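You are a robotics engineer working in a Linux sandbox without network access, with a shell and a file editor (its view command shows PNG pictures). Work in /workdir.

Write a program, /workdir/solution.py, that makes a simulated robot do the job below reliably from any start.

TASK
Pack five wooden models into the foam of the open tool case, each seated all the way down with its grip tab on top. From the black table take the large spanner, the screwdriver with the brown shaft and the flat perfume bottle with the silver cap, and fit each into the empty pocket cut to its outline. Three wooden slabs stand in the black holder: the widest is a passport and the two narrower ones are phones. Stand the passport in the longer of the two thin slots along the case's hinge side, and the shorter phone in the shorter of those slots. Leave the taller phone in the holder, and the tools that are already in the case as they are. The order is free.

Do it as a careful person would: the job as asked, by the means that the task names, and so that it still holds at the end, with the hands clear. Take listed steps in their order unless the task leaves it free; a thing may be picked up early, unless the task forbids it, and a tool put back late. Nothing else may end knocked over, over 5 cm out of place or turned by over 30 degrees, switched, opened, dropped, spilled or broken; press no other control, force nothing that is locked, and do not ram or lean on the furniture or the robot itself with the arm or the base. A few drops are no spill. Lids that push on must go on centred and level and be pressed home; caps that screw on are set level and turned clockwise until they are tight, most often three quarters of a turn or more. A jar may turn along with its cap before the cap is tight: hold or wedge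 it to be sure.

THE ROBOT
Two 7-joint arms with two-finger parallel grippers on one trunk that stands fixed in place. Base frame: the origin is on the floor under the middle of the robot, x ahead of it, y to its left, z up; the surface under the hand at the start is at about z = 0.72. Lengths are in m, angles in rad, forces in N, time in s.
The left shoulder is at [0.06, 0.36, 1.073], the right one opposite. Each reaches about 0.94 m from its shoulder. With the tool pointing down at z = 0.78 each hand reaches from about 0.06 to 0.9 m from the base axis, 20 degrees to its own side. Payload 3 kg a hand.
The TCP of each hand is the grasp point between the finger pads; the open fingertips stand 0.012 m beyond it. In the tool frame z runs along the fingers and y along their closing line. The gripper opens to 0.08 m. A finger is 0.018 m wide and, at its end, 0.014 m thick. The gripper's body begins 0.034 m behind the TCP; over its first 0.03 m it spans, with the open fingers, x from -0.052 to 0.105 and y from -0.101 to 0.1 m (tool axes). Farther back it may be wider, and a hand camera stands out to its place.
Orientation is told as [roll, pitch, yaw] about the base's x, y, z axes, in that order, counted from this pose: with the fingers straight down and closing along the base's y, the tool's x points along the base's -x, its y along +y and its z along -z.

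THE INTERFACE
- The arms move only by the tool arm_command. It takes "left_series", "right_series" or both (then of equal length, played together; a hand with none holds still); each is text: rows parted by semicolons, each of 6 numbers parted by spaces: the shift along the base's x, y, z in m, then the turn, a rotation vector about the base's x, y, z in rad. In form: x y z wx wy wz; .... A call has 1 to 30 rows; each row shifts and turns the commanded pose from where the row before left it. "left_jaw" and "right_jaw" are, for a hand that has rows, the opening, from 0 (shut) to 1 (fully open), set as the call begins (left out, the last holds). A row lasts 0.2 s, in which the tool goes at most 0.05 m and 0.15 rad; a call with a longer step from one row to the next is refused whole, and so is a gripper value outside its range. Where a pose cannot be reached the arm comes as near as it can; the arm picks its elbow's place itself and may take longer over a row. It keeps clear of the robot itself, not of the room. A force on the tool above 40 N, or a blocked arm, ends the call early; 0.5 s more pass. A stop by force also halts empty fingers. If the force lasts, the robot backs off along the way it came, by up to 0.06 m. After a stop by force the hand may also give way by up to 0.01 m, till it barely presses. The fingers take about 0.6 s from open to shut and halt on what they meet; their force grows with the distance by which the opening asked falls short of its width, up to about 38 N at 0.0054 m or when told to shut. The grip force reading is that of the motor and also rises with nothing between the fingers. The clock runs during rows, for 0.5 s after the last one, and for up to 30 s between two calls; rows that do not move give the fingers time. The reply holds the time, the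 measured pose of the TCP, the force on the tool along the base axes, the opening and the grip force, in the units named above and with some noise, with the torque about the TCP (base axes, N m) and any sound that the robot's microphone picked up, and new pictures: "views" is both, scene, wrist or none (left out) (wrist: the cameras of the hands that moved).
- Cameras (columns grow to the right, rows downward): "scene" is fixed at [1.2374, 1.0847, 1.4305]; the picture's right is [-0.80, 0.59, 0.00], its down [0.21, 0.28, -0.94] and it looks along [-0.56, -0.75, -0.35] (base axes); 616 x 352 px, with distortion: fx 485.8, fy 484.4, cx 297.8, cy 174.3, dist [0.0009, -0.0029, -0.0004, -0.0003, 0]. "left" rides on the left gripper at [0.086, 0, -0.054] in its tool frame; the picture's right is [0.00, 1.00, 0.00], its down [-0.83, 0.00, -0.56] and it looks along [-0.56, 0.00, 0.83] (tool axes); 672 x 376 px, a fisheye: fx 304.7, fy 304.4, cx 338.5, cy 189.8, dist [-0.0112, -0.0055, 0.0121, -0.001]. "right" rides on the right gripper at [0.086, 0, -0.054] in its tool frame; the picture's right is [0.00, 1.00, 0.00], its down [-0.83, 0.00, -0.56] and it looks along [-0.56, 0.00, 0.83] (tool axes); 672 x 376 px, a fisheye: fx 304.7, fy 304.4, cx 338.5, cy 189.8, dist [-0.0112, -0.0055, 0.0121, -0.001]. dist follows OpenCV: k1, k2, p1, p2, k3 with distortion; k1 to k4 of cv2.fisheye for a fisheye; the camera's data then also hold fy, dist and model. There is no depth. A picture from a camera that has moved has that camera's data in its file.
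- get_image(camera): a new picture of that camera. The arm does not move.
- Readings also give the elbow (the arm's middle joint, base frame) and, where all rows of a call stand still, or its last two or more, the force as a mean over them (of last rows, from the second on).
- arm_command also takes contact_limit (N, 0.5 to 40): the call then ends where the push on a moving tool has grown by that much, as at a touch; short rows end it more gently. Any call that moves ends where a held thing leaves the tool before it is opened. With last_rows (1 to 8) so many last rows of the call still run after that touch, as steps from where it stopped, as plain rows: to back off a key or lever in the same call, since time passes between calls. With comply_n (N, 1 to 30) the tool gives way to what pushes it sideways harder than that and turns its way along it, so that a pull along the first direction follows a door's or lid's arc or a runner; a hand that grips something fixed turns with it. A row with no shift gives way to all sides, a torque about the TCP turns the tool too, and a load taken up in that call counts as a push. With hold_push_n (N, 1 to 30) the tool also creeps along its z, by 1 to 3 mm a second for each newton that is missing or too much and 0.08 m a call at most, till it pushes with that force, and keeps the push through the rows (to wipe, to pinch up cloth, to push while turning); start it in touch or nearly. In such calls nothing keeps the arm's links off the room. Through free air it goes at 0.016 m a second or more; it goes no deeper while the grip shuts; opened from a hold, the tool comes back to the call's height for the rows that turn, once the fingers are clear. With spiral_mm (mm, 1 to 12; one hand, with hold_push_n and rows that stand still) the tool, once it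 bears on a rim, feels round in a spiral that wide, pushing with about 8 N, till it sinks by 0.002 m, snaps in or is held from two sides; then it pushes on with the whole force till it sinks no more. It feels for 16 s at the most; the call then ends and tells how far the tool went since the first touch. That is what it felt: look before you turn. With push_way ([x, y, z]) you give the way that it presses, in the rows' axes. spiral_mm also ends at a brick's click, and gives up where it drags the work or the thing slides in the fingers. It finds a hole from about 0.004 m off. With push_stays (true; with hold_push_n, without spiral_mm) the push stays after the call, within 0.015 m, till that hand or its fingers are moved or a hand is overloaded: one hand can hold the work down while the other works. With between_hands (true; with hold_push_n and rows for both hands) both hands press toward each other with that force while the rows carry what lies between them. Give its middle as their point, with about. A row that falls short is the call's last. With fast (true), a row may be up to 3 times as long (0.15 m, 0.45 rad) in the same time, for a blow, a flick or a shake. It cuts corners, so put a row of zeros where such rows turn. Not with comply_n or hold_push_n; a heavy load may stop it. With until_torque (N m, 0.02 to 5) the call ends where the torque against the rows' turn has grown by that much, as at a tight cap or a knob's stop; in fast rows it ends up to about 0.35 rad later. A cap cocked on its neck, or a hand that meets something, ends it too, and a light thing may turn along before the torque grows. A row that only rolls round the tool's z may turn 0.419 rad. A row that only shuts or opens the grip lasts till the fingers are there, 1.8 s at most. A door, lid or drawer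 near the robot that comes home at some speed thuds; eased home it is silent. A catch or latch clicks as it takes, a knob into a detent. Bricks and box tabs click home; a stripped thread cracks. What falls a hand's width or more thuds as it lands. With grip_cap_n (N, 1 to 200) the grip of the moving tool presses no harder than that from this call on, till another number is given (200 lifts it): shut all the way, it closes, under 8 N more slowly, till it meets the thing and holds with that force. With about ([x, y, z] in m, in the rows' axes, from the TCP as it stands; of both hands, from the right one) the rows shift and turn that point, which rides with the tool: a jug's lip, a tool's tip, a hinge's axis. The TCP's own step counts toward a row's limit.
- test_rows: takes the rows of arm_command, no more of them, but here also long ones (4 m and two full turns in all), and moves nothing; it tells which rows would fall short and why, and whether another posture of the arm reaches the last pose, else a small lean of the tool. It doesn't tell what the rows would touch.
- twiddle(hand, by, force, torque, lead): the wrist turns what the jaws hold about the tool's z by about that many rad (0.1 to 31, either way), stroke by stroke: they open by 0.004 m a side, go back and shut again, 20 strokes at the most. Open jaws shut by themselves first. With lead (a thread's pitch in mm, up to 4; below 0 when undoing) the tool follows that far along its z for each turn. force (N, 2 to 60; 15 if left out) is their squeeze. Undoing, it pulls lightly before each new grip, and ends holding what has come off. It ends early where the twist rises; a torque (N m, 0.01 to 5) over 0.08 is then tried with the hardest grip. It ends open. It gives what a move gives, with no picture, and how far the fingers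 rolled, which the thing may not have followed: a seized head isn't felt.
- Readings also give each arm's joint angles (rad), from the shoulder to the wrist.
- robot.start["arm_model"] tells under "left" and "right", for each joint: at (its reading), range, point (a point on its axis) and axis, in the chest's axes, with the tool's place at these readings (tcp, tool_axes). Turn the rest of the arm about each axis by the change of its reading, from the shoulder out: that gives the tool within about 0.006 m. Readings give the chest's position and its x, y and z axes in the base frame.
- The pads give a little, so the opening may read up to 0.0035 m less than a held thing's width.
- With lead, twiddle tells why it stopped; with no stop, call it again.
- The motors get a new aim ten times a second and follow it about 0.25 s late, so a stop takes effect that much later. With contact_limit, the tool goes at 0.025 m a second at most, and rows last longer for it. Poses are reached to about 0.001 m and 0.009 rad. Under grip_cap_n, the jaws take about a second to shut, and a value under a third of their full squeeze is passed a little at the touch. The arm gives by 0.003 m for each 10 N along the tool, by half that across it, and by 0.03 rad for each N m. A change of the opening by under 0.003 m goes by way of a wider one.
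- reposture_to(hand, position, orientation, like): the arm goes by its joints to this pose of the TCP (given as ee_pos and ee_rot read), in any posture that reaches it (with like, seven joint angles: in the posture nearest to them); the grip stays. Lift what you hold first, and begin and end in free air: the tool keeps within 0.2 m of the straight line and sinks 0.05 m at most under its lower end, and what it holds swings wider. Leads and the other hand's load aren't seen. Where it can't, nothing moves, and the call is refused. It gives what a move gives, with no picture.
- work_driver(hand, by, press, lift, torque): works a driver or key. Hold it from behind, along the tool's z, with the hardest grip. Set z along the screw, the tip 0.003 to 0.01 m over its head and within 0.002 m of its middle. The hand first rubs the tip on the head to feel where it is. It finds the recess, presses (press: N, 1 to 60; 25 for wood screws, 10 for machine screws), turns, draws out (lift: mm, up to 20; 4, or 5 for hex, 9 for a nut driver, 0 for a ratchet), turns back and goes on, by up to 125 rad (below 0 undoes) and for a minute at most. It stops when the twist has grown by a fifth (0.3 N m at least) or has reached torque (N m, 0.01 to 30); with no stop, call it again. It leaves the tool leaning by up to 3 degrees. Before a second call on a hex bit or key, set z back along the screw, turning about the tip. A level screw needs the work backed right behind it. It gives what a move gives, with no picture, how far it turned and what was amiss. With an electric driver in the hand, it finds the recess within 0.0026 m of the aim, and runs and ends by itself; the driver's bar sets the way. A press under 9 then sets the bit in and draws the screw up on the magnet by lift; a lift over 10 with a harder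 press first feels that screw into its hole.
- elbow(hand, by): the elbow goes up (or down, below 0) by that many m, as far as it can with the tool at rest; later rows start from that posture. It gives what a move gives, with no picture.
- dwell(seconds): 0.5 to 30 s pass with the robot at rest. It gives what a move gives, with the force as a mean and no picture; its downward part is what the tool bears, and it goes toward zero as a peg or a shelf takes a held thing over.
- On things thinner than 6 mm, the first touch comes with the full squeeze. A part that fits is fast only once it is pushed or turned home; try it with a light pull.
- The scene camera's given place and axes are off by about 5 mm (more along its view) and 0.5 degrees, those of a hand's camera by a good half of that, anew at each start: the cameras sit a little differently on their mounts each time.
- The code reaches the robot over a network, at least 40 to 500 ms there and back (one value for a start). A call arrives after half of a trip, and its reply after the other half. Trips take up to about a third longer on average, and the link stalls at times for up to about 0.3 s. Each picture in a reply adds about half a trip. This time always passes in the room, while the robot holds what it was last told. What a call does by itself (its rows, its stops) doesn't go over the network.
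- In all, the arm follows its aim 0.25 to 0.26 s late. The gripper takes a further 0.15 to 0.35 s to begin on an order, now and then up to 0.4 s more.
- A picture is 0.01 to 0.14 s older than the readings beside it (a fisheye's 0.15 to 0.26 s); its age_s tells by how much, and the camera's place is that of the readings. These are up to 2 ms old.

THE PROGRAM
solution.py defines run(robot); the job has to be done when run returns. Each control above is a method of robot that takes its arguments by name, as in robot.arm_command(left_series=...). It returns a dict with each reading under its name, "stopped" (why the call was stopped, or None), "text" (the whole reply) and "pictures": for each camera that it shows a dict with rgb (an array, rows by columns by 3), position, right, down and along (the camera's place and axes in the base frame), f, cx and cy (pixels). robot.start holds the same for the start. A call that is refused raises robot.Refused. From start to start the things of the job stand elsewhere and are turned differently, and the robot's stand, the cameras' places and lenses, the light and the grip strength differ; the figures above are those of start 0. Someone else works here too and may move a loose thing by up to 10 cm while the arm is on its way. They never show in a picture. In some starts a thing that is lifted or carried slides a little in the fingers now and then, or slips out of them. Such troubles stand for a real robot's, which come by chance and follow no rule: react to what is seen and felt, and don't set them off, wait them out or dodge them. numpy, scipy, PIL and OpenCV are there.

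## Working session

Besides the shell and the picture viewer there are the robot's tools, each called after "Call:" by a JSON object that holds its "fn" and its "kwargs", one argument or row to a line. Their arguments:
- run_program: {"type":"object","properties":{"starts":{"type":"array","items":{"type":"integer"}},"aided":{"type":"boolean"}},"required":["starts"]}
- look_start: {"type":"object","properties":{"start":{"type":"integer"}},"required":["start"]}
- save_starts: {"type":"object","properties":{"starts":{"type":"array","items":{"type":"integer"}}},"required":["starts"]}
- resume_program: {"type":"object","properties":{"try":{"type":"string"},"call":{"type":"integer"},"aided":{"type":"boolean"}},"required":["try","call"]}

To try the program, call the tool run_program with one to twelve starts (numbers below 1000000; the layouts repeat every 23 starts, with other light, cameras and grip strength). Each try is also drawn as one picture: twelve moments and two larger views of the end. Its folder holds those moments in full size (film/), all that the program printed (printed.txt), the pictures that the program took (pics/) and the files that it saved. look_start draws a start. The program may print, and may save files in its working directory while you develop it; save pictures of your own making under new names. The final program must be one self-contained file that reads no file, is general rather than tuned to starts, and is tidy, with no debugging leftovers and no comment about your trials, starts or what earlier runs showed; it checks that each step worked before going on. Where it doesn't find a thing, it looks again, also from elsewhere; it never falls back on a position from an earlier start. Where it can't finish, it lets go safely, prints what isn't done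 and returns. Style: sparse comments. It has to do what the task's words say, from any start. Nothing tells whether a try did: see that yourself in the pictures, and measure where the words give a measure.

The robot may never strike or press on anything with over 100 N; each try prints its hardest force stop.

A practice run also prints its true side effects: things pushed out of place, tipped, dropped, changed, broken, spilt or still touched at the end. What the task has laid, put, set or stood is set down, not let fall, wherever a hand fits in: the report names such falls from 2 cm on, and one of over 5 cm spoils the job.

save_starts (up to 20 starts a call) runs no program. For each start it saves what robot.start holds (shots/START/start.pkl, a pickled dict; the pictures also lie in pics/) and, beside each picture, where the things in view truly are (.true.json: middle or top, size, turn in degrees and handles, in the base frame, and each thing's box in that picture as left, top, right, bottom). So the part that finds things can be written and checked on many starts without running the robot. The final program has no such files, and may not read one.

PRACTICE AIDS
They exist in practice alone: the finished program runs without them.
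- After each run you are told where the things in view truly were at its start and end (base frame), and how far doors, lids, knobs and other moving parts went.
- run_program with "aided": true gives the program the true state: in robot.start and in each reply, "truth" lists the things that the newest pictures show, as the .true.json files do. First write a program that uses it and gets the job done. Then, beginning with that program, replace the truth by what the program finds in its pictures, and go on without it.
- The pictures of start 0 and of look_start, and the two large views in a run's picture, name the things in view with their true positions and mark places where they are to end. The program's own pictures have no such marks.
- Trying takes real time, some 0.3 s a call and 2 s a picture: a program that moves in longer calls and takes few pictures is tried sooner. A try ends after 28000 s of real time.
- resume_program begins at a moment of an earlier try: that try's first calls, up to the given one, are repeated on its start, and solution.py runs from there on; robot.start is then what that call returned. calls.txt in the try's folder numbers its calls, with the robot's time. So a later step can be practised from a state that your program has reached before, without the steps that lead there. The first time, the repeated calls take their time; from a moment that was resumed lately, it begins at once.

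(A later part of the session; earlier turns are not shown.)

View /workdir/pics/m.png

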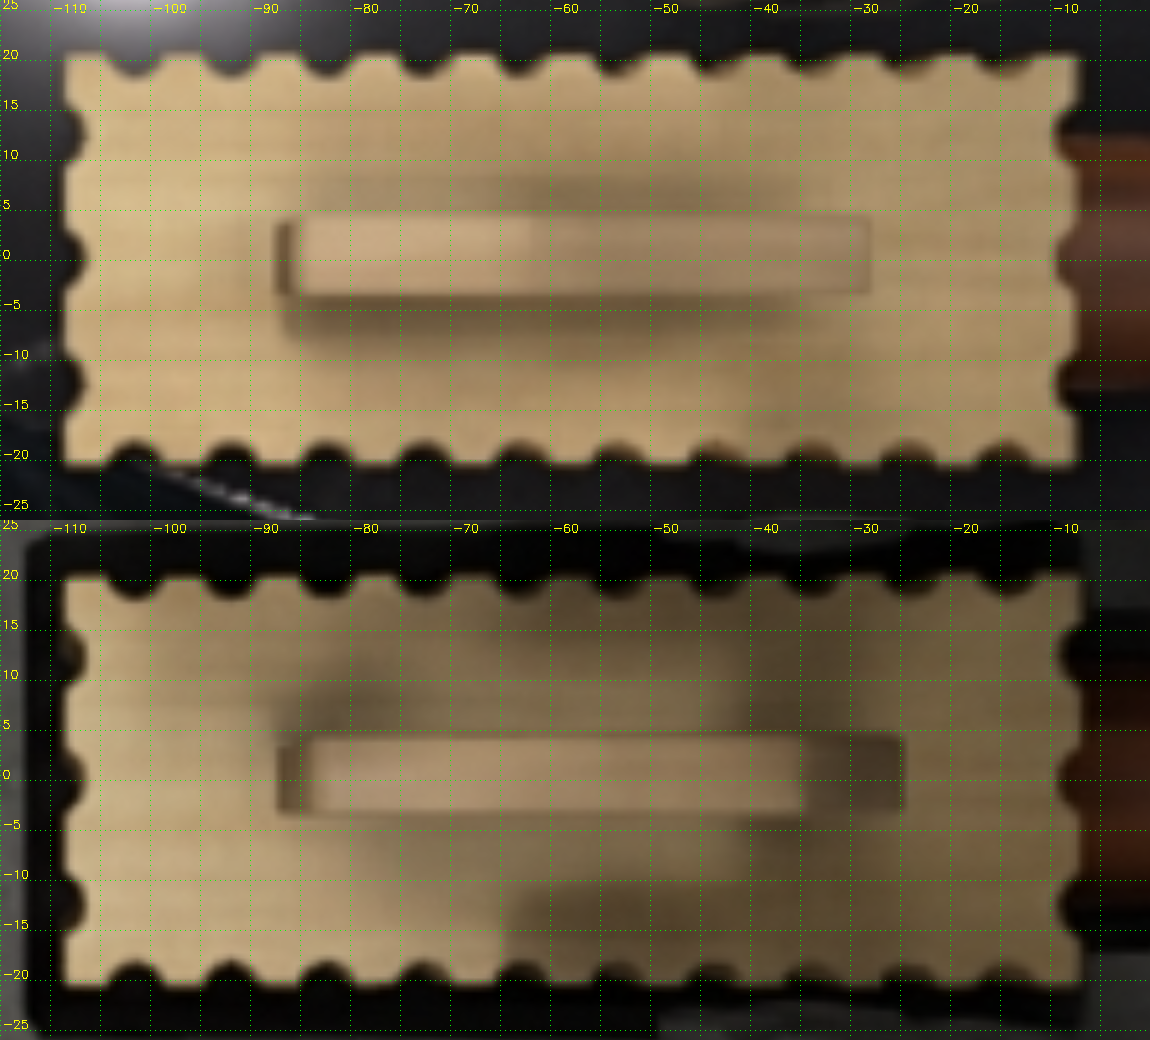

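```bash
cd /workdir && wc -l src/*.py dev/*.py && cat src/a_geometry.py src/b_models.py
```

```text
  190 src/a_geometry.py
  122 src/b_models.py
  232 src/c_vision.py
  211 src/d_arm.py
   80 src/e_hand.py
  358 src/f_job.py
   52 dev/aid.py
   31 dev/ba.py
   51 dev/ba2.py
   49 dev/ba3.py
   27 dev/base.py
    4 dev/build.py
   46 dev/fitshapes.py
   42 dev/lib.py
   11 dev/mont.py
   40 dev/plan_test.py
   23 dev/shapes_fit.py
   22 dev/t1.py
   12 dev/t10.py
   10 dev/t11.py
   17 dev/t12.py
    6 dev/t13.py
    9 dev/t14.py
   20 dev/t2.py
   12 dev/t3.py
    9 dev/t4.py
   28 dev/t5.py
   28 dev/t6.py
   21 dev/t7.py
    9 dev/t8.py
    9 dev/t9.py
   64 dev/vis0.py
 1845 total
"""Packs the spanner, screwdriver, perfume bottle, passport and short phone into the foam of the tool case.

The hand cameras are calibrated on the foam, and every model is located by fitting its known outline to the
pictures. Grips and routes are chosen by simulating the arm among the things found.
"""
import collections
import functools
import itertools

import cv2
import numpy as np
from scipy.spatial.transform import Rotation

MM = 1e-3
DEG = np.pi / 180
TABLE_Z = 0.72
X, Y, Z = np.eye(3)


# ---------------------------------------------------------------- geometry

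def pose(position=(0, 0, 0), rotvec=(0, 0, 0)):
    position, rotvec = np.broadcast_arrays(np.asarray(position, float), np.asarray(rotvec, float))
    frame = np.zeros(position.shape[:-1] + (4, 4))
    frame[..., :3, :3] = Rotation.from_rotvec(np.array(rotvec).reshape(-1, 3)).as_matrix().reshape(frame.shape[:-2] + (3, 3))
    frame[..., :3, 3] = position
    frame[..., 3, 3] = 1
    return frame


def turn(axis, angle):
    return pose(rotvec=np.multiply.outer(angle, axis))


def inverse(frame):
    return np.linalg.inv(frame)


def carry(frame, points):
    return points @ np.swapaxes(frame[..., :3, :3], -1, -2) + frame[..., None, :3, 3]


def origin(frame):
    return frame[..., :3, 3]


def shifted(frame, offset):
    return pose(offset) @ frame


def rotvec(matrix):
    matrix = matrix[..., :3, :3]
    return Rotation.from_matrix(matrix.reshape(-1, 3, 3)).as_rotvec().reshape(matrix.shape[:-2] + (3,))


def difference(start, end):
    """Shift and turn, in base axes, that lead from one pose to another."""
    spin = rotvec(end[..., :3, :3] @ np.swapaxes(start[..., :3, :3], -1, -2))
    return np.concatenate([origin(end) - origin(start), spin], -1)


def heading(frame):
    return np.arctan2(frame[..., 1, 0], frame[..., 0, 0])


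def norm(vectors):
    return np.linalg.norm(vectors, axis=-1)


def unit(vectors):
    return vectors / (norm(vectors)[..., None] + 1e-12)


def dot(a, b):
    return (a * b).sum(-1)


class Boxes:
    """A set of oriented boxes."""

    def __init__(self, frames=(), halves=()):
        self.frames = np.reshape(frames, (-1, 4, 4))
        self.halves = np.reshape(halves, (-1, 3))

    @classmethod
    def spanning(cls, *spans):
        """Each span is x0, x1, y0, y1, z0, z1 in mm."""
        spans = np.reshape(spans, (-1, 3, 2)) * MM
        return cls(pose(spans.mean(2)), np.ptp(spans, axis=2) / 2)

    def __add__(self, other):
        return Boxes(np.concatenate([self.frames, other.frames]), np.concatenate([self.halves, other.halves]))

    def at(self, frame):
        return Boxes(frame @ self.frames, self.halves)

    def grown(self, margin):
        return Boxes(self.frames, np.maximum(self.halves + margin, 0))

    def local(self, points):
        axes = self.frames[:, :3, :3]
        flat = points.reshape(-1, 3) @ axes.transpose(1, 0, 2).reshape(3, -1)
        return flat.reshape(points.shape[:-1] + (len(axes), 3)) - np.einsum('mi,mij->mj', origin(self.frames), axes)

    def distance(self, points, cap=0.16):
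        """Signed distance of each point to the nearest box, up to the cap."""
        flat = np.ascontiguousarray(points.reshape(-1, 3).T, np.float32)
        nearest = np.full(flat.shape[1], cap, np.float32)
        extents = (abs(self.frames[:, :3, :3]) @ self.halves[..., None])[..., 0] + cap
        near = ((origin(self.frames) + extents > flat.min(1)) & (origin(self.frames) - extents < flat.max(1))).all(1)
        for frame, half in zip(inverse(self.frames[near]).astype(np.float32), self.halves[near].astype(np.float32)):
            excess = abs(frame[:3, :3] @ flat + frame[:3, 3:]) - half[:, None]
            inside = np.minimum(excess.max(0), 0)
            nearest = np.minimum(nearest, np.sqrt(np.square(np.maximum(excess, 0)).sum(0)) + inside)
        return nearest.reshape(points.shape[:-1])

    def hide(self, eye, points):
        """Whether a box lies between the eye and each point."""
        if not len(self.halves):
            return np.zeros(points.shape[:-1], bool)
        start = self.local(eye)
        along = self.local(points) - start + 1e-9
        a, b = (-self.halves - start) / along, (self.halves - start) / along
        enter, leave = np.minimum(a, b).max(-1), np.maximum(a, b).min(-1)
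        return ((enter < leave) & (enter < 1) & (leave > 0)).any(-1)

    def skin(self, spacing):
        """Points that cover the faces of the boxes."""
        points = []
        for frame, half in zip(self.frames, self.halves):
            grid = np.array(list(itertools.product(*(np.linspace(-1, 1, int(2 * h / spacing) + 2) for h in half))))
            points.append(carry(frame, grid[abs(grid).max(1) == 1] * half))
        return np.concatenate(points)


def arc(x, y, radius, start=0, end=352.5):
    angles = np.linspace(start, end, int(abs(end - start) / 7.5 * min(1, (radius / 30) ** 0.5)) + 2) * DEG
    return np.c_[x + radius * np.cos(angles), y + radius * np.sin(angles)]


def rounded(x0, x1, y0, y1, radius=0.0):
    if not radius:
        return np.array([(x1, y1), (x0, y1), (x0, y0), (x1, y0)], float)
    centres = rounded(x0 + radius, x1 - radius, y0 + radius, y1 - radius)
    return np.concatenate([arc(x, y, radius, 90 * k, 90 * k + 90) for k, (x, y) in enumerate(centres)])


def mirrored(half):
    """Completes an outline, given for y > 0 from +x to -x, by its mirror image."""
    half = np.vstack(half)
    return np.concatenate([half, (half * (1, -1))[half[:, 1] > 1e-6][::-1]])


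def walk(outline, spacing):
    """Evenly spread points of a closed outline, with the direction at each."""
    sides = np.roll(outline, -1, 0) - outline
    reached = np.r_[0, np.cumsum(norm(sides))]
    count = round(reached[-1] / spacing)
    places = (np.arange(count) + 0.5) * reached[-1] / count
    side = np.searchsorted(reached, places) - 1
    directions = unit(sides)[side]
    return outline[side] + directions * (places - reached[side])[:, None], directions


WOOD, GROOVE, METAL = range(3)


def prism(outline, z0, z1, frame=np.eye(4), taper=1.0, kind=WOOD, spacing=2.5, ends=(0, 1)):
    """Edge samples of an extruded outline (mm, anticlockwise).

    Each row holds the point, the edge's direction, the normals of the two faces that meet there, and the kind.
    """
    rows = []

    def add(xy, share, direction, first, second):
        xy, share = np.asarray(xy), np.broadcast_to(share, len(xy))
        points = np.c_[xy * (1 + (taper - 1) * share)[:, None], z0 + (z1 - z0) * share] * MM
        vectors = [np.broadcast_to(v, points.shape) @ frame[:3, :3].T for v in (direction, first, second)]
        rows.append(np.c_[carry(frame, points), *vectors, np.full(len(points), kind)])

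    points, directions = walk(outline, spacing)
    directions = np.c_[directions, np.zeros(len(points))]
    for end in ends:
        add(points, end, directions, (2 * end - 1) * Z, np.cross(directions, Z))
    sides = np.c_[unit(np.roll(outline, -1, 0) - outline), np.zeros(len(outline))]
    count = round((z1 - z0) / spacing)
    for corner, before, after in zip(outline, np.roll(sides, 1, 0), sides):
        if count and np.cross(before, after)[2] > 0:
            add(np.tile(corner, (count, 1)), (np.arange(count) + 0.5) / count, Z, np.cross(before, Z), np.cross(after, Z))
    return np.concatenate(rows)


# ---------------------------------------------------------------- the things (mm)

ALONG_X = pose(rotvec=(0, np.pi / 2, 0))
UPRIGHT = pose(rotvec=(np.pi / 2, 0, 0))
FOAM_Z = TABLE_Z + 208 * MM
HOLDER_FLOOR_Z = TABLE_Z + 24 * MM


def placed(x, y, z, yaw=0.0):
    return pose(np.multiply((x, y, z), MM), Z * yaw * DEG)


def spanner_outline(ring, ring_radius, jaw, jaw_radius, shaft, gap, apex, flank):
    def angle(side, radius):
        return np.arcsin(side / radius) / DEG

    return mirrored([(apex, 0), (flank, gap), arc(jaw, 0, jaw_radius, angle(gap, jaw_radius), 180 - angle(shaft, jaw_radius)),
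                     arc(ring, 0, ring_radius, angle(shaft, ring_radius), 180)])


class Foam:
    """The outlines of the pockets. The case's frame lies in the middle of the foam's top, with the hinge toward -y."""

    def __init__(self):
        def groove(outline, frame=np.eye(4)):
            return prism(outline, 0, 0, frame, kind=GROOVE, ends=(1,), spacing=3)

        bottle = groove(rounded(-255.9, -155.6, -100.6, -32, 9.1))
        cap = groove(rounded(-228.9, -182.6, -129.6, -90, 10.2))
        handle = groove(rounded(-151.4, 0, -131.9, -107, 8.7))
        mirror = groove(rounded(-32.3, 114.2, -174.5, -64.1, 22.8))
        self.solid = Boxes()
        self.edges = np.concatenate([
            groove(spanner_outline(-98.5, 35.7, 99.6, 37.1, 19, 10.2, 89.1, 96), placed(-124.4, 58.4, 0, 0.63)),
            groove(mirrored([(111.4, 11.7), (-4.3, 17.4), (-4.3, 26.2), (-111.3, 26.2)]), placed(-137, 131.3, 0, 180)),
            groove(np.array([(-207.1, -29), (-77.3, -29), (-77.3, 15.1), (-108.1, 15.1), (-108.1, 32.2), (-176.1, 32.2),
                             (-176.1, 15.1), (-207.1, 15.1)])),
            bottle[(bottle[:, 1] > -0.095) | (abs(bottle[:, 0] + 0.2065) > 0.0285)],
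            cap[cap[:, 1] < -0.108],
            handle[handle[:, 0] < -0.038],
            mirror[(mirror[:, 0] > -0.025) | (abs(mirror[:, 1] + 0.12) > 0.018)],
            groove(rounded(-128.9, -88.1, -101.9, -37.4, 8.2)),
            groove(rounded(-247.3, -149.2, -160.8, -142.2)),
            groove(rounded(-131.1, -52.8, -159.2, -142.6)),
            groove(rounded(32.6, 101.2, -57.9, 10.6, 21.4))])


def bar(start, end, half):
    start, end = np.multiply(start, MM), np.multiply(end, MM)
    along = unit(end - start)
    frame = pose((start + end) / 2, unit(np.cross(Z, along)) * np.arccos(along[2]))
    return Boxes(frame, (half * MM, half * MM, norm(end - start) / 2))


FOAM = Foam()
CASE = (Boxes.spanning((-342, 342, -258, 244, -163, 0), (-342, -327, -258, 244, 0, 13), (-342, 342, 229, 244, 0, 13),
                       (-342, 342, -262, -243, 0, 13), (-215, 215, 244, 264, -90, 10), (20, 342, -200, 190, 0, 25),
                       (-352, -290, 192, 254, -209, -100), (-352, -290, -268, -206, -209, -100))
        + Boxes.spanning((-346, 346, -140, 0, 0, 510)).at(placed(0, -262, 13) @ turn(X, 4 * DEG))
        + bar((-324, -45, 0), (-324, -298, 197), 10))
GLASS = Boxes.spanning((-400, 420, 925, 945, -209, 305), (-400, 420, -415, -395, -209, 305))
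TABLE_TOP = Boxes.spanning((-650, 420, -390, 930, -300, 100))
TABLE = Boxes(pose((0, 0, TABLE_Z - 0.5)), (3, 3, 0.5))
TRUNK = Boxes.spanning((-130, 10, -70, 70, 600, 1800), (-60, 145, 275, 445, 600, 1150), (-60, 145, -445, -275, 600, 1150))


class Model:
    """A wooden model: x runs along its grip tab, and z up from its underside."""

    def __init__(self, name, edges, body, tab, seat=None):
        self.name, self.seat = name, seat
        self.tab = np.reshape(tab, (3, 2)) * MM
        self.height = self.tab[2, 1]
        self.slab = self.height > 0.1
        self.edges = np.concatenate([*edges, prism(rounded(*tab[:4]), *tab[4:], ends=(1,))])
        self.bulk = Boxes.spanning(*body, tab)
        self.solid = self.bulk.grown(-MM)
        self.points = self.bulk.skin(14 * MM)
        self.pose = None


def spanner():
    hexagon = np.array([(15.8 * np.cos(a) - 98.5, 15.8 * np.sin(a)) for a in np.arange(6) * -60 * DEG])
    edges = [prism(spanner_outline(-98.5, 32, 100.7, 33.6, 15.2, 13.8, 85.5, 94.6), 0, 15), prism(hexagon, 0, 15, ends=(1,))]
    plan = [(-83, 86, -15, 15), (-129, -114, -12, 12), (-122, -75, 13, 23), (-122, -75, -23, -13), (-110, -87, 13, 31),
            (-110, -87, -31, -13), (76, 126, 14, 23), (76, 126, -23, -14), (88, 113, 14, 32), (88, 113, -32, -14)]
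    return Model('large spanner', edges, [(*p, 0, 15) for p in plan], (-28.2, 28.2, -3.3, 3.3, 15, 37),
                 placed(-124.9, 58.4, -17, 0.63))


def screwdriver():
    edges = [prism(rounded(-108.5, -7.6, -20.4, 20.4), 0, 31.3), prism(rounded(84, 108.4, -7.5, 7.5), 14, 17, ends=(1,)),
             prism(arc(0, 0, 14.1), -5, 76, placed(0, 0, 15.9) @ ALONG_X, taper=0.657, ends=())]
    body = [(-108.5, -7.6, -20.4, 20.4, 0, 31.3), (-8, 36, -10, 10, 6, 26), (36, 82, -8, 8, 8, 24), (82, 108.4, -7.5, 7.5, 12, 17)]
    return Model('screwdriver', edges, body, (-89, -36, -3.3, 3.3, 31.3, 53), placed(-137, 131.3, -31, 180))


def bottle():
    axis = placed(0, 0, 11) @ ALONG_X
    edges = [prism(rounded(-41.5, 19.8, -46.8, 46.8, 5.3), 0, 22), prism(arc(0, 0, 10.1), 19.8, 24.9, axis, ends=(1,)),
             prism(arc(0, 0, 11.5), 26, 44.5, axis, kind=METAL, ends=(1,))]
    body = [(-41.5, 19.8, -46.8, 46.8, 0, 22), (19.8, 44.5, -8.5, 8.5, 2.5, 19.5)]
    return Model('perfume bottle', edges, body, (-33.9, 15.5, -1.4, 5.2, 22, 48), placed(-205.8, -77.1, -25, -90))


def slab(name, width, thickness, height, radius, tab, seat=None):
    w, t, top = width / 2, thickness / 2, height - 21
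    edges = [prism(rounded(-w, w, 0, top, radius), -t, t, UPRIGHT)]
    return Model(name, edges, [(-w, w, -t, t, 0, top)], (-tab / 2, tab / 2, -3.3, 3.3, top, height), seat)


def gripper_boxes(opening):
    gap = opening / 2 / MM
    finger = np.array([(-9, 9, gap, gap + 15, -7, 12), (-10, 10, gap + 5, gap + 21, -16, -5), (-11, 11, gap + 9, gap + 27, -36, -14)])
    other = finger[:, [0, 1, 3, 2, 4, 5]] * (1, 1, -1, -1, 1, 1)
    return Boxes.spanning(*finger, *other, (-24, 24, -101, 101, -50, -34), (-32, 32, -102, 102, -100, -45))


FITTINGS = Boxes.spanning((66, 110, -18, 18, -88, -42), (32, 70, -14, 14, -100, -62), (-52, -32, -15, 15, -75, -38),
                          (-44, 44, -95, 95, -145, -100))
```

```bash
cd /workdir && cat src/c_vision.py
```

```text
# ---------------------------------------------------------------- seeing

LENS_AXES = np.array([(0, 1, 0), (-0.8272, 0, -0.5619), (-0.5619, 0, 0.8272)]).T
LENS_PLACE = np.array([0.086, 0, -0.054])


class Camera:
    """What is learnt about a hand camera: how it sits on its mount, and its colour cast."""

    def __init__(self):
        self.mount = pose(LENS_PLACE @ LENS_AXES)
        self.blue_gain = 1.0


class View:
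    """A picture from a hand camera."""

    def __init__(self, picture, tool, opening, camera):
        self.picture, self.tool, self.camera = picture, tool, camera
        left, _, right = np.linalg.svd(np.stack([picture[k] for k in ('right', 'down', 'along')], 1))
        self.base = pose(origin(tool))
        self.base[:3, :3] = left @ right
        self.gripper = gripper_boxes(opening + 3 * MM).at(tool).grown(2 * MM)
        self.rgb = cv2.GaussianBlur(np.asarray(picture['rgb'], np.float32), (0, 0), 0.6)
        self.grey = self.rgb.mean(2)

    @property
    def frame(self):
        return self.base @ self.camera.mount

    @property
    def wood(self):
        return np.maximum(self.rgb[..., 0] - self.camera.blue_gain * self.rgb[..., 2], -3)

    def project(self, points):
        frame, lens = self.frame, self.picture
        local = (points - origin(frame)) @ frame[:3, :3]
        radius = np.hypot(local[..., 0], local[..., 1]) + 1e-12
        angle = np.minimum(np.arctan2(radius, local[..., 2]), 1.4)
        scale = angle * np.polyval([*lens['dist'][3::-1], 1], angle ** 2) / radius
        return local[..., :2] * scale[..., None] * (lens['f'], lens['fy']) + (lens['cx'], lens['cy'])

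    def shows(self, points, screens=Boxes()):
        pixels = self.project(points)
        size = np.array(self.grey.shape[::-1])
        inside = ((pixels > 4) & (pixels < size - 5)).all(-1) & (norm(pixels - size / 2) < 0.48 * size[0])
        inside[inside] = ~(self.gripper + screens).hide(origin(self.frame), points[inside])
        return inside

    def sample(self, image, points):
        return lookup(image, self.project(points))


def lookup(image, pixels):
    grid = np.ascontiguousarray(pixels, np.float32)
    if grid.ndim == 2:
        return lookup(image, grid[None])[0]
    if not grid.size:
        return np.zeros(grid.shape[:2] + image.shape[2:])
    return cv2.remap(image, grid, None, cv2.INTER_LINEAR, borderMode=cv2.BORDER_REPLICATE)


def expected_edges(view, shape, frame, screens, reach):
    """The edge samples that should show: their index, place, direction, darker side and whether they are contours."""
    eye = origin(view.frame)
    points = carry(frame, shape.edges[:, :3])
    along, first, second = (shape.edges[:, k:k + 3] @ frame[:3, :3].T for k in (3, 6, 9))
    kind = shape.edges[:, 12]
    sight = unit(eye - points)
    facing_first, facing_second = dot(first, sight), dot(second, sight)
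    body = shape.solid.at(frame)
    contour = ((facing_first > 0) != (facing_second > 0)) & (kind != GROOVE)
    contour[contour] = ~body.hide(eye, points[contour] - 0.1 * sight[contour])
    rise = first[:, 2] - second[:, 2]
    lit = np.where(rise > 0, facing_first, facing_second) > 0.1
    lit &= (abs(rise) > 0.5) & (np.maximum(first[:, 2], second[:, 2]) > 0.4)
    crease = lit & (facing_first > 0) & (facing_second > 0) & (kind == WOOD)
    darker = np.where(crease[:, None], -np.where(rise[:, None] > 0, first, second), first + second)
    darker[kind == GROOVE] = -second[kind == GROOVE]
    keep = (contour | crease | (kind == GROOVE)) & (abs(dot(along, sight)) < 0.99)
    keep[keep] = view.shows(points[keep], screens + body)
    faint, bright = keep & ~lit, keep & crease
    if faint.any() and bright.any():
        gaps = norm(view.project(points[faint])[:, None] - view.project(points[bright]))
        keep[faint] = gaps.min(1) > reach + 2
    return np.flatnonzero(keep), points[keep], along[keep], darker[keep], contour[keep]


def measure_edges(view, shape, frame, screens, reach):
    """Searches across each expected edge; gives its index, offset and strength, and how the offset moves."""
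    index, points, along, darker, contour = expected_edges(view, shape, frame, screens, reach)
    pixels = view.project(points)
    motion = np.stack([view.project(points + 1e-5 * axis) - pixels for axis in (X, Y, Z)], -1) / 1e-5
    tangent = unit(np.einsum('nij,nj->ni', motion, along))
    normal = tangent[:, ::-1] * (1, -1)
    gradient = np.einsum('ni,nij->nj', normal, motion)
    side = np.where(dot(gradient, darker) < 0, -1, 1)[:, None]
    normal, gradient = normal * side, gradient * side

    offsets = np.arange(-reach - 2.5, reach + 2.6, 0.5)
    line = pixels[:, None] + offsets[:, None] * normal[:, None]
    grey, wood = (sum(lookup(image, line + k * tangent[:, None]) for k in (-1, 0, 1)) / 3 for image in (view.grey, view.wood))
    drop, fading = (grey[:, 2:-6] - grey[:, 6:-2]) / 2, (wood[:, :-8] - wood[:, 8:]) / 4
    outline = (abs(drop) + fading) * np.clip(fading / 1.5, 0, 1)
    drop = np.where(contour[:, None], np.where(shape.edges[index, 12, None] == METAL, abs(drop), outline), drop)
    before, middle, after = drop[:, :-2], drop[:, 1:-1], drop[:, 2:]
    offsets = offsets[5:-5]
    peaks = np.where((middle >= before) & (middle > after), np.maximum(middle, 0), 0)
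    best = np.arange(len(index)), (np.sqrt(peaks) * np.exp(-0.7 * (offsets / reach) ** 2)).argmax(1)
    bend = np.maximum(2 * middle[best] - before[best] - after[best], 1e-6)
    found = offsets[best[1]] + 0.25 * np.clip((after[best] - before[best]) / bend, -1, 1)
    return index, found, peaks[best], points, gradient


def twist_rows(pivot, points, gradient):
    local, pull = carry(inverse(pivot), points), gradient @ pivot[:3, :3]
    return np.c_[pull, np.cross(local, pull)]


class Fit:
    """Pose of a shape fitted to the edges in some views.

    The shape may move from its first guess along and about the pivot's axes, by about `slack` (mm and degrees).
    With `calibrate`, the mount of the views' camera is fitted too.
    """

    MOUNT_SLACK = np.r_[4 * MM, 4 * MM, 6 * MM, np.full(3, 0.4 * DEG)]
    NOISE = 1.0

    def __init__(self, views, shape, guess, slack, pivot=None, screens=Boxes(), reaches=(8, 5, 3, 2, 2), calibrate=False):
        pivot = shifted(np.eye(4), origin(guess)) if pivot is None else pivot
        slack = np.r_[np.multiply(slack, [MM] * 3 + [DEG] * 3), self.MOUNT_SLACK if calibrate else np.full(6, 1e-9), 0.3]
        state = np.zeros(13)
        mount = views[0].camera.mount
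        self.pose, self.match, self.count = guess, 0.0, 0
        for reach in reaches:
            rows, found, strength = [], [], []
            for view in views:
                _, offset, power, points, gradient = measure_edges(view, shape, self.pose, screens, reach)
                rows.append(np.c_[twist_rows(pivot, points, gradient), -twist_rows(view.frame, points, gradient), np.ones(len(points))])
                found.append(offset)
                strength.append(power)
            rows, found, strength = np.concatenate(rows), np.concatenate(found) - state[12], np.concatenate(strength)
            if len(found) < 12:
                self.match = 0.0
                return
            trust = np.clip((strength - 1.0) / 4, 0, 1)
            step = np.zeros(13)
            for scale in np.geomspace(reach / 2, max(reach / 6, 0.4), 6):
                weight = trust / (1 + ((found - rows @ step) / scale) ** 2) / self.NOISE ** 2
                information = rows.T @ (rows * weight[:, None]) + np.diag(slack ** -2.0)
                step = np.linalg.solve(information, rows.T @ (weight * found) - state / slack ** 2)
            state += step
            self.pose = pivot @ pose(state[:3], state[3:6]) @ inverse(pivot) @ guess
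            if calibrate:
                views[0].camera.mount = mount @ pose(state[6:9], state[9:12])
            self.misses = found - rows @ step
            self.count = len(found)
            self.match = float(np.mean((abs(self.misses) < 1.0) & (strength > 1.5)))
        self.spread = np.sqrt(np.diag(np.linalg.inv(information)))


CELL = 4 * MM


def search(field, points, weights, region, yaws, count):
    """The level poses in a region (x0, x1, y0, y1) at which the weighted points gather most of the field."""
    xs, ys = np.arange(*region[:2], CELL), np.arange(*region[2:], CELL)
    half = int(norm(points[:, :2]).max() / CELL) + 2
    scores = np.zeros((len(yaws), len(xs), len(ys)), np.float32)
    for z in np.unique(points[:, 2]):
        layer = field(np.stack(np.broadcast_arrays(xs[:, None], ys, z), -1)).astype(np.float32)
        level = points[:, 2] == z
        for score, yaw in zip(scores, yaws):
            cells = np.round(carry(turn(Z, yaw), points[level])[:, :2] / CELL).astype(int) + half
            kernel = np.zeros((2 * half + 1,) * 2, np.float32)
            np.add.at(kernel, tuple(cells.T), weights[level])
            score += cv2.filter2D(layer, -1, kernel, borderType=cv2.BORDER_CONSTANT)
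    found = []
    for _ in range(count):
        k, i, j = np.unravel_index(scores.argmax(), scores.shape)
        found.append((scores[k, i, j], pose((xs[i], ys[j], 0), Z * yaws[k])))
        scores[np.cos(yaws - yaws[k]) > 0.85, max(i - 4, 0):i + 5, max(j - 4, 0):j + 5] = -1
    return found


def find_case(views):
    """The rough pose of the case, from the pattern of its dark pockets, or None."""
    def relief(points):
        total, seen = 0, 0
        for view in views:
            shade, shows = np.log(view.sample(view.grey, points) + 10), view.shows(points)
            total = total + shows * np.clip((shade - cv2.GaussianBlur(shade, (0, 0), 3)) / 0.08, -1, 1)
            seen = seen + shows
        return total / np.maximum(seen, 1)

    rims, outward = FOAM.edges[:, :3] + FOAM_Z * Z, FOAM.edges[:, 9:12] * 5 * MM
    points = np.concatenate([rims + outward, rims - outward]).round(6)
    weights = np.repeat([1, -1], len(rims)) / (2 * len(rims))
    (score, frame), = search(relief, points, weights, (0.35, 1.3, -0.7, 0.7), np.arange(-30, 31, 2) * DEG, 1)
    return shifted(frame, FOAM_Z * Z) if score > 0.25 else None


def woodiness(views, screens):
    """A field that is 1 where every view that shows the place sees wood, and 0 where one does not."""
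    masks = [np.clip((view.wood / (view.rgb[..., 0] + 40) - 0.09) / 0.07, 0, 1) for view in views]

    def field(points):
        least = np.full(points.shape[:-1], 2.0)
        for view, mask in zip(views, masks):
            least = np.where(view.shows(points, screens), np.minimum(least, view.sample(mask, points)), least)
        return np.where(least > 1, 0.15, least)

    return field


def candidates(model, views, screens, region, rest):
    """Rough poses at which the model, lying as `rest` puts it at the origin, would explain the wood that is seen."""
    bulk = model.bulk.at(rest)
    heights = carry(rest, model.points)[:, 2]
    low, high = heights.min(), heights.max()
    levels = [high - 0.045, high - 0.01] if high - low > 0.06 else [low + 0.25 * (high - low), high - 0.008]
    span = np.arange(-0.15, 0.15, CELL / 2)
    points = np.stack(np.meshgrid(span, span, [*levels, high + 0.012]), -1).reshape(-1, 3)
    gap = bulk.distance(points)
    inside, around = gap < MM, (gap > 5 * MM) & (gap < 15 * MM)
    weights = inside / inside.sum() - 0.8 * around / around.sum()
    yaws = np.arange(0, 180 if model.slab and rest[2, 2] > 0.9 else 360, 6) * DEG
    found = search(woodiness(views, screens), points[weights != 0], weights[weights != 0], region, yaws, 5)
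    return [(score, frame @ rest) for score, frame in found if score > 0.2]
```

```bash
cd /workdir && cat src/d_arm.py src/e_hand.py
```

```text
# ---------------------------------------------------------------- planning

DOWN = turn(Y, np.pi)
WIDE = 0.08
TRAVEL_MARGIN = 18 * MM


def facing(yaw, tilt):
    """Tool orientation; at yaw 0 the camera is nearest the robot, and a positive tilt points the fingers away from it."""
    return turn(Z, yaw) @ turn(Y, -np.asarray(tilt, float)) @ DOWN


def spread(poses, step, angle):
    """Poses at even steps along straight lines through the given ones, without the first."""
    poses = np.asarray(poses)
    legs = difference(poses[:-1], poses[1:])
    reached = np.r_[0, np.cumsum(np.maximum(norm(legs[:, :3]) / step, norm(legs[:, 3:]) / angle) + 1e-9)]
    places = np.linspace(0, reached[-1], int(reached[-1] * 0.999) + 2)[1:]
    leg = np.clip(np.searchsorted(reached, places) - 1, 0, len(legs) - 1)
    part = legs[leg] * ((places - reached[leg]) / np.diff(reached)[leg])[:, None]
    result = pose(rotvec=part[:, 3:]) @ poses[leg]
    result[:, :3, 3] = origin(poses[leg]) + part[:, :3]
    return result


def sweep(start, end, positions, shares, long_way):
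    """Poses that turn from start to end about the vertical, the short or the long way round."""
    yaw = (heading(end[..., 1:]) - heading(start[..., 1:]) + np.pi) % (2 * np.pi) - np.pi
    lean = rotvec(turn(Z, -yaw) @ end @ inverse(start))
    yaw = yaw - np.where(yaw > 0, 2, -2) * np.pi * long_way
    poses = turn(Z, shares * yaw[..., None]) @ pose(rotvec=shares[..., None] * lean[..., None, :]) @ start
    poses[..., :3, 3] = positions
    return poses


@functools.cache
def hand_points(opening, fine):
    gripper = gripper_boxes(opening)
    fingers = Boxes(gripper.frames[:6], gripper.halves[:6])
    body = Boxes(gripper.frames[6:], gripper.halves[6:]) + FITTINGS
    return fingers.skin(8 * MM if fine else 30 * MM), body.skin(14 * MM if fine else 32 * MM)


def hand_room(tools, opening, obstacles, fine=True):
    """The room to spare round the hand. In fine work the fingers need little of it."""
    fingers, body = (obstacles.distance(carry(tools, points)).min(-1) for points in hand_points(round(opening, 3), fine))
    return np.minimum((fingers - 2 * MM) * (8 if fine else 1), body - 6 * MM)


class Kinematics:
    """One arm as its controller moves it: along straight lines, with the least joint motion."""

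    def __init__(self, model, chest):
        self.rest = np.array(model['at'])
        self.low, self.high = np.transpose(model['range'])
        self.low[3] = 0.6
        self.axes = unit(np.array(model['axis']) @ chest[:3, :3].T)
        self.points = carry(chest, np.array(model['point']))
        self.twists = np.zeros((7, 4, 4))
        self.twists[:, :3, :3] = np.cross(np.eye(3), self.axes[:, None])
        self.twists[:, :3, 3] = np.cross(self.points, self.axes)
        self.home = pose(model['tcp'])
        self.home[:3, :3] = Rotation.from_matrix(np.transpose(model['tool_axes'])).as_matrix()
        self.home = chest @ self.home
        shoulder, upper, elbow, wrist, flange = self.points[[1, 2, 3, 5, 6]]
        forearm = self.axes[4] * np.sign(self.axes[4] @ (wrist - elbow))
        side, back = self.axes[5], -self.home[:3, 2]
        balls = [(2, shoulder + s * (upper - shoulder), 0.075) for s in (0.45, 0.75)]
        balls += [(2, elbow + s * self.axes[3], 0.075) for s in (-0.045, 0.045)]
        balls += [(4, wrist - s * forearm, 0.064) for s in (0.38, 0.33, 0.28, 0.23)]
        balls += [(4, wrist - s * forearm + t * side, r) for s, t, r in
                  ((0.18, 0.04, 0.056), (0.13, 0.075, 0.042), (0.095, 0.085, 0.04), (0.055, 0.09, 0.042), (0, 0.08, 0.055))]
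        balls += [(5, wrist + s * side, 0.055) for s in (0, 0.04)]
        balls += [(5, flange + s * back, 0.05) for s in (0.06, 0.09, 0.12, 0.148)]
        self.ball_links, self.balls, self.radii = (np.array(column) for column in zip(*balls))

    def links(self, joints):
        angles = (joints - self.rest)[..., None, None]
        steps = np.eye(4) + np.sin(angles) * self.twists + (1 - np.cos(angles)) * (self.twists @ self.twists)
        return np.stack(list(itertools.accumulate(np.moveaxis(steps, -3, 0), np.matmul)), -3)

    def ball_places(self, joints):
        return carry(self.links(joints)[..., self.ball_links, :, :], self.balls[:, None])[..., 0, :]

    def boxes(self, joints):
        links = Boxes(pose(self.ball_places(joints)), np.outer(self.radii, (1, 1, 1)))
        return links + Boxes.spanning((-52, 110, -102, 102, -145, 12)).at(self.links(joints)[6] @ self.home)

    def room(self, joints, obstacles):
        return (obstacles.distance(self.ball_places(joints)) - self.radii - 6 * MM).min(-1)

    def follow(self, joints, ways, upright=False):
        """The joints along each way (ways by steps), and how far they stay from their limits."""
        joints = np.broadcast_to(joints, (len(ways), 7))
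        free = np.arange(7) != 2 if upright else np.ones(7)
        trace, misses = [], []
        for goals in np.moveaxis(ways, 1, 0):
            joints = joints * free
            for _ in range(3):
                links = self.links(joints)
                tool = links[:, 6] @ self.home
                axes = (links[..., :3, :3] @ self.axes[..., None])[..., 0] * free[:, None]
                levers = origin(tool)[:, None] - carry(links, self.points[:, None])[..., 0, :]
                jacobian = np.concatenate([np.cross(axes, levers), axes], -1)
                error = difference(tool, goals)
                gram = np.swapaxes(jacobian, 1, 2) @ jacobian + 1e-4 * np.eye(6)
                step = (jacobian @ np.linalg.solve(gram, error[..., None]))[..., 0]
                joints = joints + step / np.maximum(1, abs(step).max(1, keepdims=True) / 0.4)
            trace.append(joints)
            misses.append(norm(error))
        trace = np.stack(trace, 1)
        play = np.minimum(trace - self.low, (self.high - trace) * (1, 1, 1, 2, 1, 1, 1)).min(-1)
        return trace, np.where(np.stack(misses, 1) < 0.02, play, -1)

    def posture(self, tools):
        """The joints that reach each pose with the elbow up, and their play."""
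        shares = np.linspace(0, 1, 9)[1:]
        both = np.concatenate([tools, tools])
        positions = origin(self.home) + shares[:, None] * (origin(both) - origin(self.home))[:, None]
        ways = sweep(self.home, both, positions, shares, np.arange(len(both)) >= len(tools))
        trace, play = self.follow(self.rest, ways, upright=True)
        best = play[:, -1].reshape(2, -1).argmax(0) * len(tools) + np.arange(len(tools))
        return trace[best, -1], play[best, -1]

    def line(self, joints, poses, opening, obstacles, play=0.03):
        """The joints at the end of straight moves through these poses, if the arm and the hand can make them."""
        way = spread(poses, 0.01, 0.05)
        (trace,), (plays,) = self.follow(joints, way[None])
        if plays.min() > play and min(self.room(trace, obstacles).min(), hand_room(way, opening, obstacles + TRUNK).min()) > 0:
            return trace[-1]

    def route(self, joints, start, end, opening, obstacles, load=np.zeros((0, 3)), play=0.1, tries=3):
        """A clear way through the air and the joints at its end, or None. The load's points are in the tool's frame."""
        a, b = origin(start), origin(end)
        random = np.random.default_rng(0)
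        for attempt in range(tries):
            if attempt:
                count = 60
                middle = (a + b) / 2 + random.normal(0, 0.12, (count, 3)) - 0.05 * X
                middle[:, 2] = max(a[2], b[2]) + random.uniform(-0.03, 0.2, count)
                rise, share = random.uniform(-0.3, 1.3, (2, count, 1)).clip(0, 1), random.uniform(-0.3, 1.3, count).clip(0, 1)
            else:
                height, rise = np.array(list(itertools.product((0, 0.04, 0.09, 0.15), (0, 0.6, 1)))).T
                middle = np.c_[np.tile((a + b)[:2] / 2, (len(height), 1)), max(a[2], b[2]) + height]
                middle[0] = (a + b) / 2
                rise, share = np.array([rise, rise])[..., None], np.full(len(height), 0.5)
            ends = [p + Z * r * np.maximum(middle[:, 2:] - p[2], 0) for p, r in zip((a, b), rise)]
            places = np.stack(np.broadcast_arrays(a, ends[0], middle, ends[1], b), 1)
            knots = np.dstack([places, np.stack(np.broadcast_arrays(0, 0, share, 1, 1), 1)])
            knots, long_way = np.concatenate([knots, knots]), np.arange(2 * len(knots)) >= len(knots)
            angle = norm(difference(start, end)[3:])
            legs = np.diff(knots, axis=1)
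            legs[..., 3] *= 0.15 * np.where(long_way, 2 * np.pi - angle, angle)[:, None]
            reached = np.cumsum(np.c_[np.zeros(len(knots)), norm(legs) + 1e-9], 1)
            dense = np.array([[np.interp(np.linspace(0, r[-1], 41), r, column) for column in k.T] for r, k in zip(reached, knots)])
            ways = sweep(start, end, np.swapaxes(dense[:, :3], 1, 2), dense[:, 3], long_way)
            trace, plays = self.follow(joints, ways)
            able = np.flatnonzero((plays.min(1) > np.minimum(play, plays[:, 0] - 0.02)) & (plays[:, -1] > play))
            if not len(able):
                continue
            ways, trace, length = ways[able], trace[able], reached[able, -1]
            room = np.minimum(self.room(trace, obstacles), hand_room(ways, opening, obstacles + TRUNK, fine=False))
            if len(load):
                room = np.minimum(room, (obstacles + TRUNK).distance(carry(ways, load)).min(-1))
            gone = np.linspace(0, 1, 41) * length[:, None]
            needed = np.minimum(room[:, :1] + 0.15 * gone, room[:, -1:].clip(4 * MM) + 0.15 * gone[:, ::-1]) - 3 * MM
            cost = length + 3 * (0.05 - room[:, 4:-4].min(1)).clip(0) + 0.1 * abs(trace[:, -1, 2])
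            cost[(room < np.minimum(needed, TRAVEL_MARGIN)).any(1)] = np.inf
            if cost.min() < np.inf:
                return ways[cost.argmin()], trace[cost.argmin(), -1]


class Grips:
    """The ways to hold a model by its tab: across it or by its ends, with the hand leaning about the closing line."""

    def __init__(self, model):
        length, thickness, _ = np.ptp(model.tab, axis=1)
        rows = []
        for quarter, tilt, slide, depth in itertools.product(range(4), np.arange(-45, 46, 5) * DEG, (0, -1, 1), (16 * MM, 12 * MM)):
            by_ends = quarter % 2
            if by_ends and slide:
                continue
            hold = facing(quarter * np.pi / 2, tilt)
            middle = np.r_[model.tab[:2].mean(1) + (slide * (length / 2 - 12 * MM), 0), model.height - depth / 2]
            rise = 12 * MM * np.cos(tilt) + 9 * MM * abs(np.sin(tilt)) - depth / 2
            hold[:3, 3] = middle + hold[:3, 2] * rise / hold[2, 2]
            width = length if by_ends else thickness
            cost = (tilt / 0.6) ** 2 + 1.5 * by_ends + 0.5 * abs(slide) + 0.6 * (depth < 15 * MM)
            rows.append((hold, width, round(width + (16 if by_ends else 24) * MM, 3), cost))
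        self.holds, self.widths, self.openings, self.costs = (np.array(column) for column in zip(*rows))

    def strain(self, kinematics, frame, rise, obstacles, among):
        """For each grip, how awkward it is with the model at this pose and lifted from it; infinite if impossible."""
        cost = np.full(len(self.holds), np.inf)
        index = np.flatnonzero(among)
        if not len(index):
            return cost
        tools = frame @ self.holds[index]
        joints, play = kinematics.posture(tools)
        lifted, lifted_play = kinematics.follow(joints, shifted(tools, rise * Z)[:, None].repeat(2, 1))
        play = np.minimum(play, lifted_play[:, -1])
        room = np.minimum(kinematics.room(joints, obstacles), kinematics.room(lifted[:, -1], obstacles))
        for opening in np.unique(self.openings):
            chosen = (self.openings[index] == opening) & (play > 0.12) & (room > 0)
            if chosen.any():
                spare = np.minimum(room[chosen], hand_room(tools[chosen], opening, obstacles + TRUNK))
                tight = 2 * (1 - spare / 0.016).clip(0) ** 2 + 2 * (1 - play[chosen] / 0.45).clip(0)
                cost[index[chosen]] = np.where(spare > 0, tight, np.inf)
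        return cost


# ---------------------------------------------------------------- moving

class Setback(Exception):
    """A step did not work out."""


class Arm:
    """One arm of the robot, with its gripper and camera."""

    def __init__(self, robot, side):
        self.robot, self.side = robot, side
        chest = pose(robot.start['chest position'])
        chest[:3, :3] = Rotation.from_matrix(np.transpose(robot.start['chest axes'])).as_matrix()
        self.kinematics = Kinematics(robot.start['arm_model'][side], chest)
        self.outward = 1 if side == 'left' else -1
        self.parking = pose((0.33, 0.56 * self.outward, 1.22)) @ DOWN
        self.ready = pose((0.41, 0.24 * self.outward, 1.2)) @ DOWN
        self.ready_joints = self.kinematics.posture(self.ready[None])[0][0]
        self.camera = Camera()
        self.case = None
        self.opening = WIDE
        self.read(robot.start)

    def read(self, reply):
        self.reply = reply
        self.tool = pose(reply[self.side + '_ee_pos'], Rotation.from_euler('xyz', reply[self.side + '_ee_rot']).as_rotvec()) @ DOWN
        self.joints = np.array(reply[self.side + '_joint angles'])
        self.width = reply[self.side + '_width']

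    def command(self, rows, **options):
        series = ';'.join(' '.join(f'{value:.6f}' for value in row) for row in rows)
        self.read(self.robot.arm_command(**{self.side + '_series': series}, **options))

    def rows(self, poses, step, angle):
        way = np.concatenate([[self.tool], spread([self.tool, *poses], step, angle)])
        return way, difference(way[:-1], way[1:])

    def move(self, poses, step=0.03, angle=0.12):
        way, rows = self.rows(poses, step, angle)
        for first in range(0, len(rows), 30):
            self.command(rows[first:first + 30])
            miss = difference(self.tool, way[min(first + 30, len(rows))])
            if self.reply['stopped'] or norm(miss[:3]) > 0.012 or norm(miss[3:]) > 0.06:
                raise Setback(self.reply['stopped'] or f'the {self.side} arm fell short')

    def feel(self, goal, step, force):
        """Moves straight to the goal; tells whether a touch ended the move."""
        _, rows = self.rows([goal], step, 0.03)
        for first in range(0, len(rows), 30):
            self.command(rows[first:first + 30], contact_limit=force)
            if self.reply['stopped']:
                return True
        return False

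    def align(self, goal):
        for _ in range(3):
            miss = difference(self.tool, goal)
            if norm(miss[:3]) < 0.4 * MM and norm(miss[3:]) < 0.2 * DEG:
                return
            self.move([goal], 0.01, 0.04)

    def straighten(self):
        """At the ready pose, brings back an elbow that has wandered."""
        if abs(self.joints - self.ready_joints).max() > 0.15:
            self.read(self.robot.reposture_to(hand=self.side, position=origin(self.ready).tolist(), orientation=[0, 0, 0],
                                              like=self.ready_joints.tolist()))

    def open(self, opening):
        if opening != self.opening:
            self.opening = opening
            self.command(np.zeros((4, 6)), **{self.side + '_jaw': opening / WIDE})

    def view(self):
        return View(self.reply['pictures'][self.side], self.tool, self.width, self.camera)

    def look(self):
        self.command(np.zeros((3, 6)), views='wrist')
        return self.view()
```

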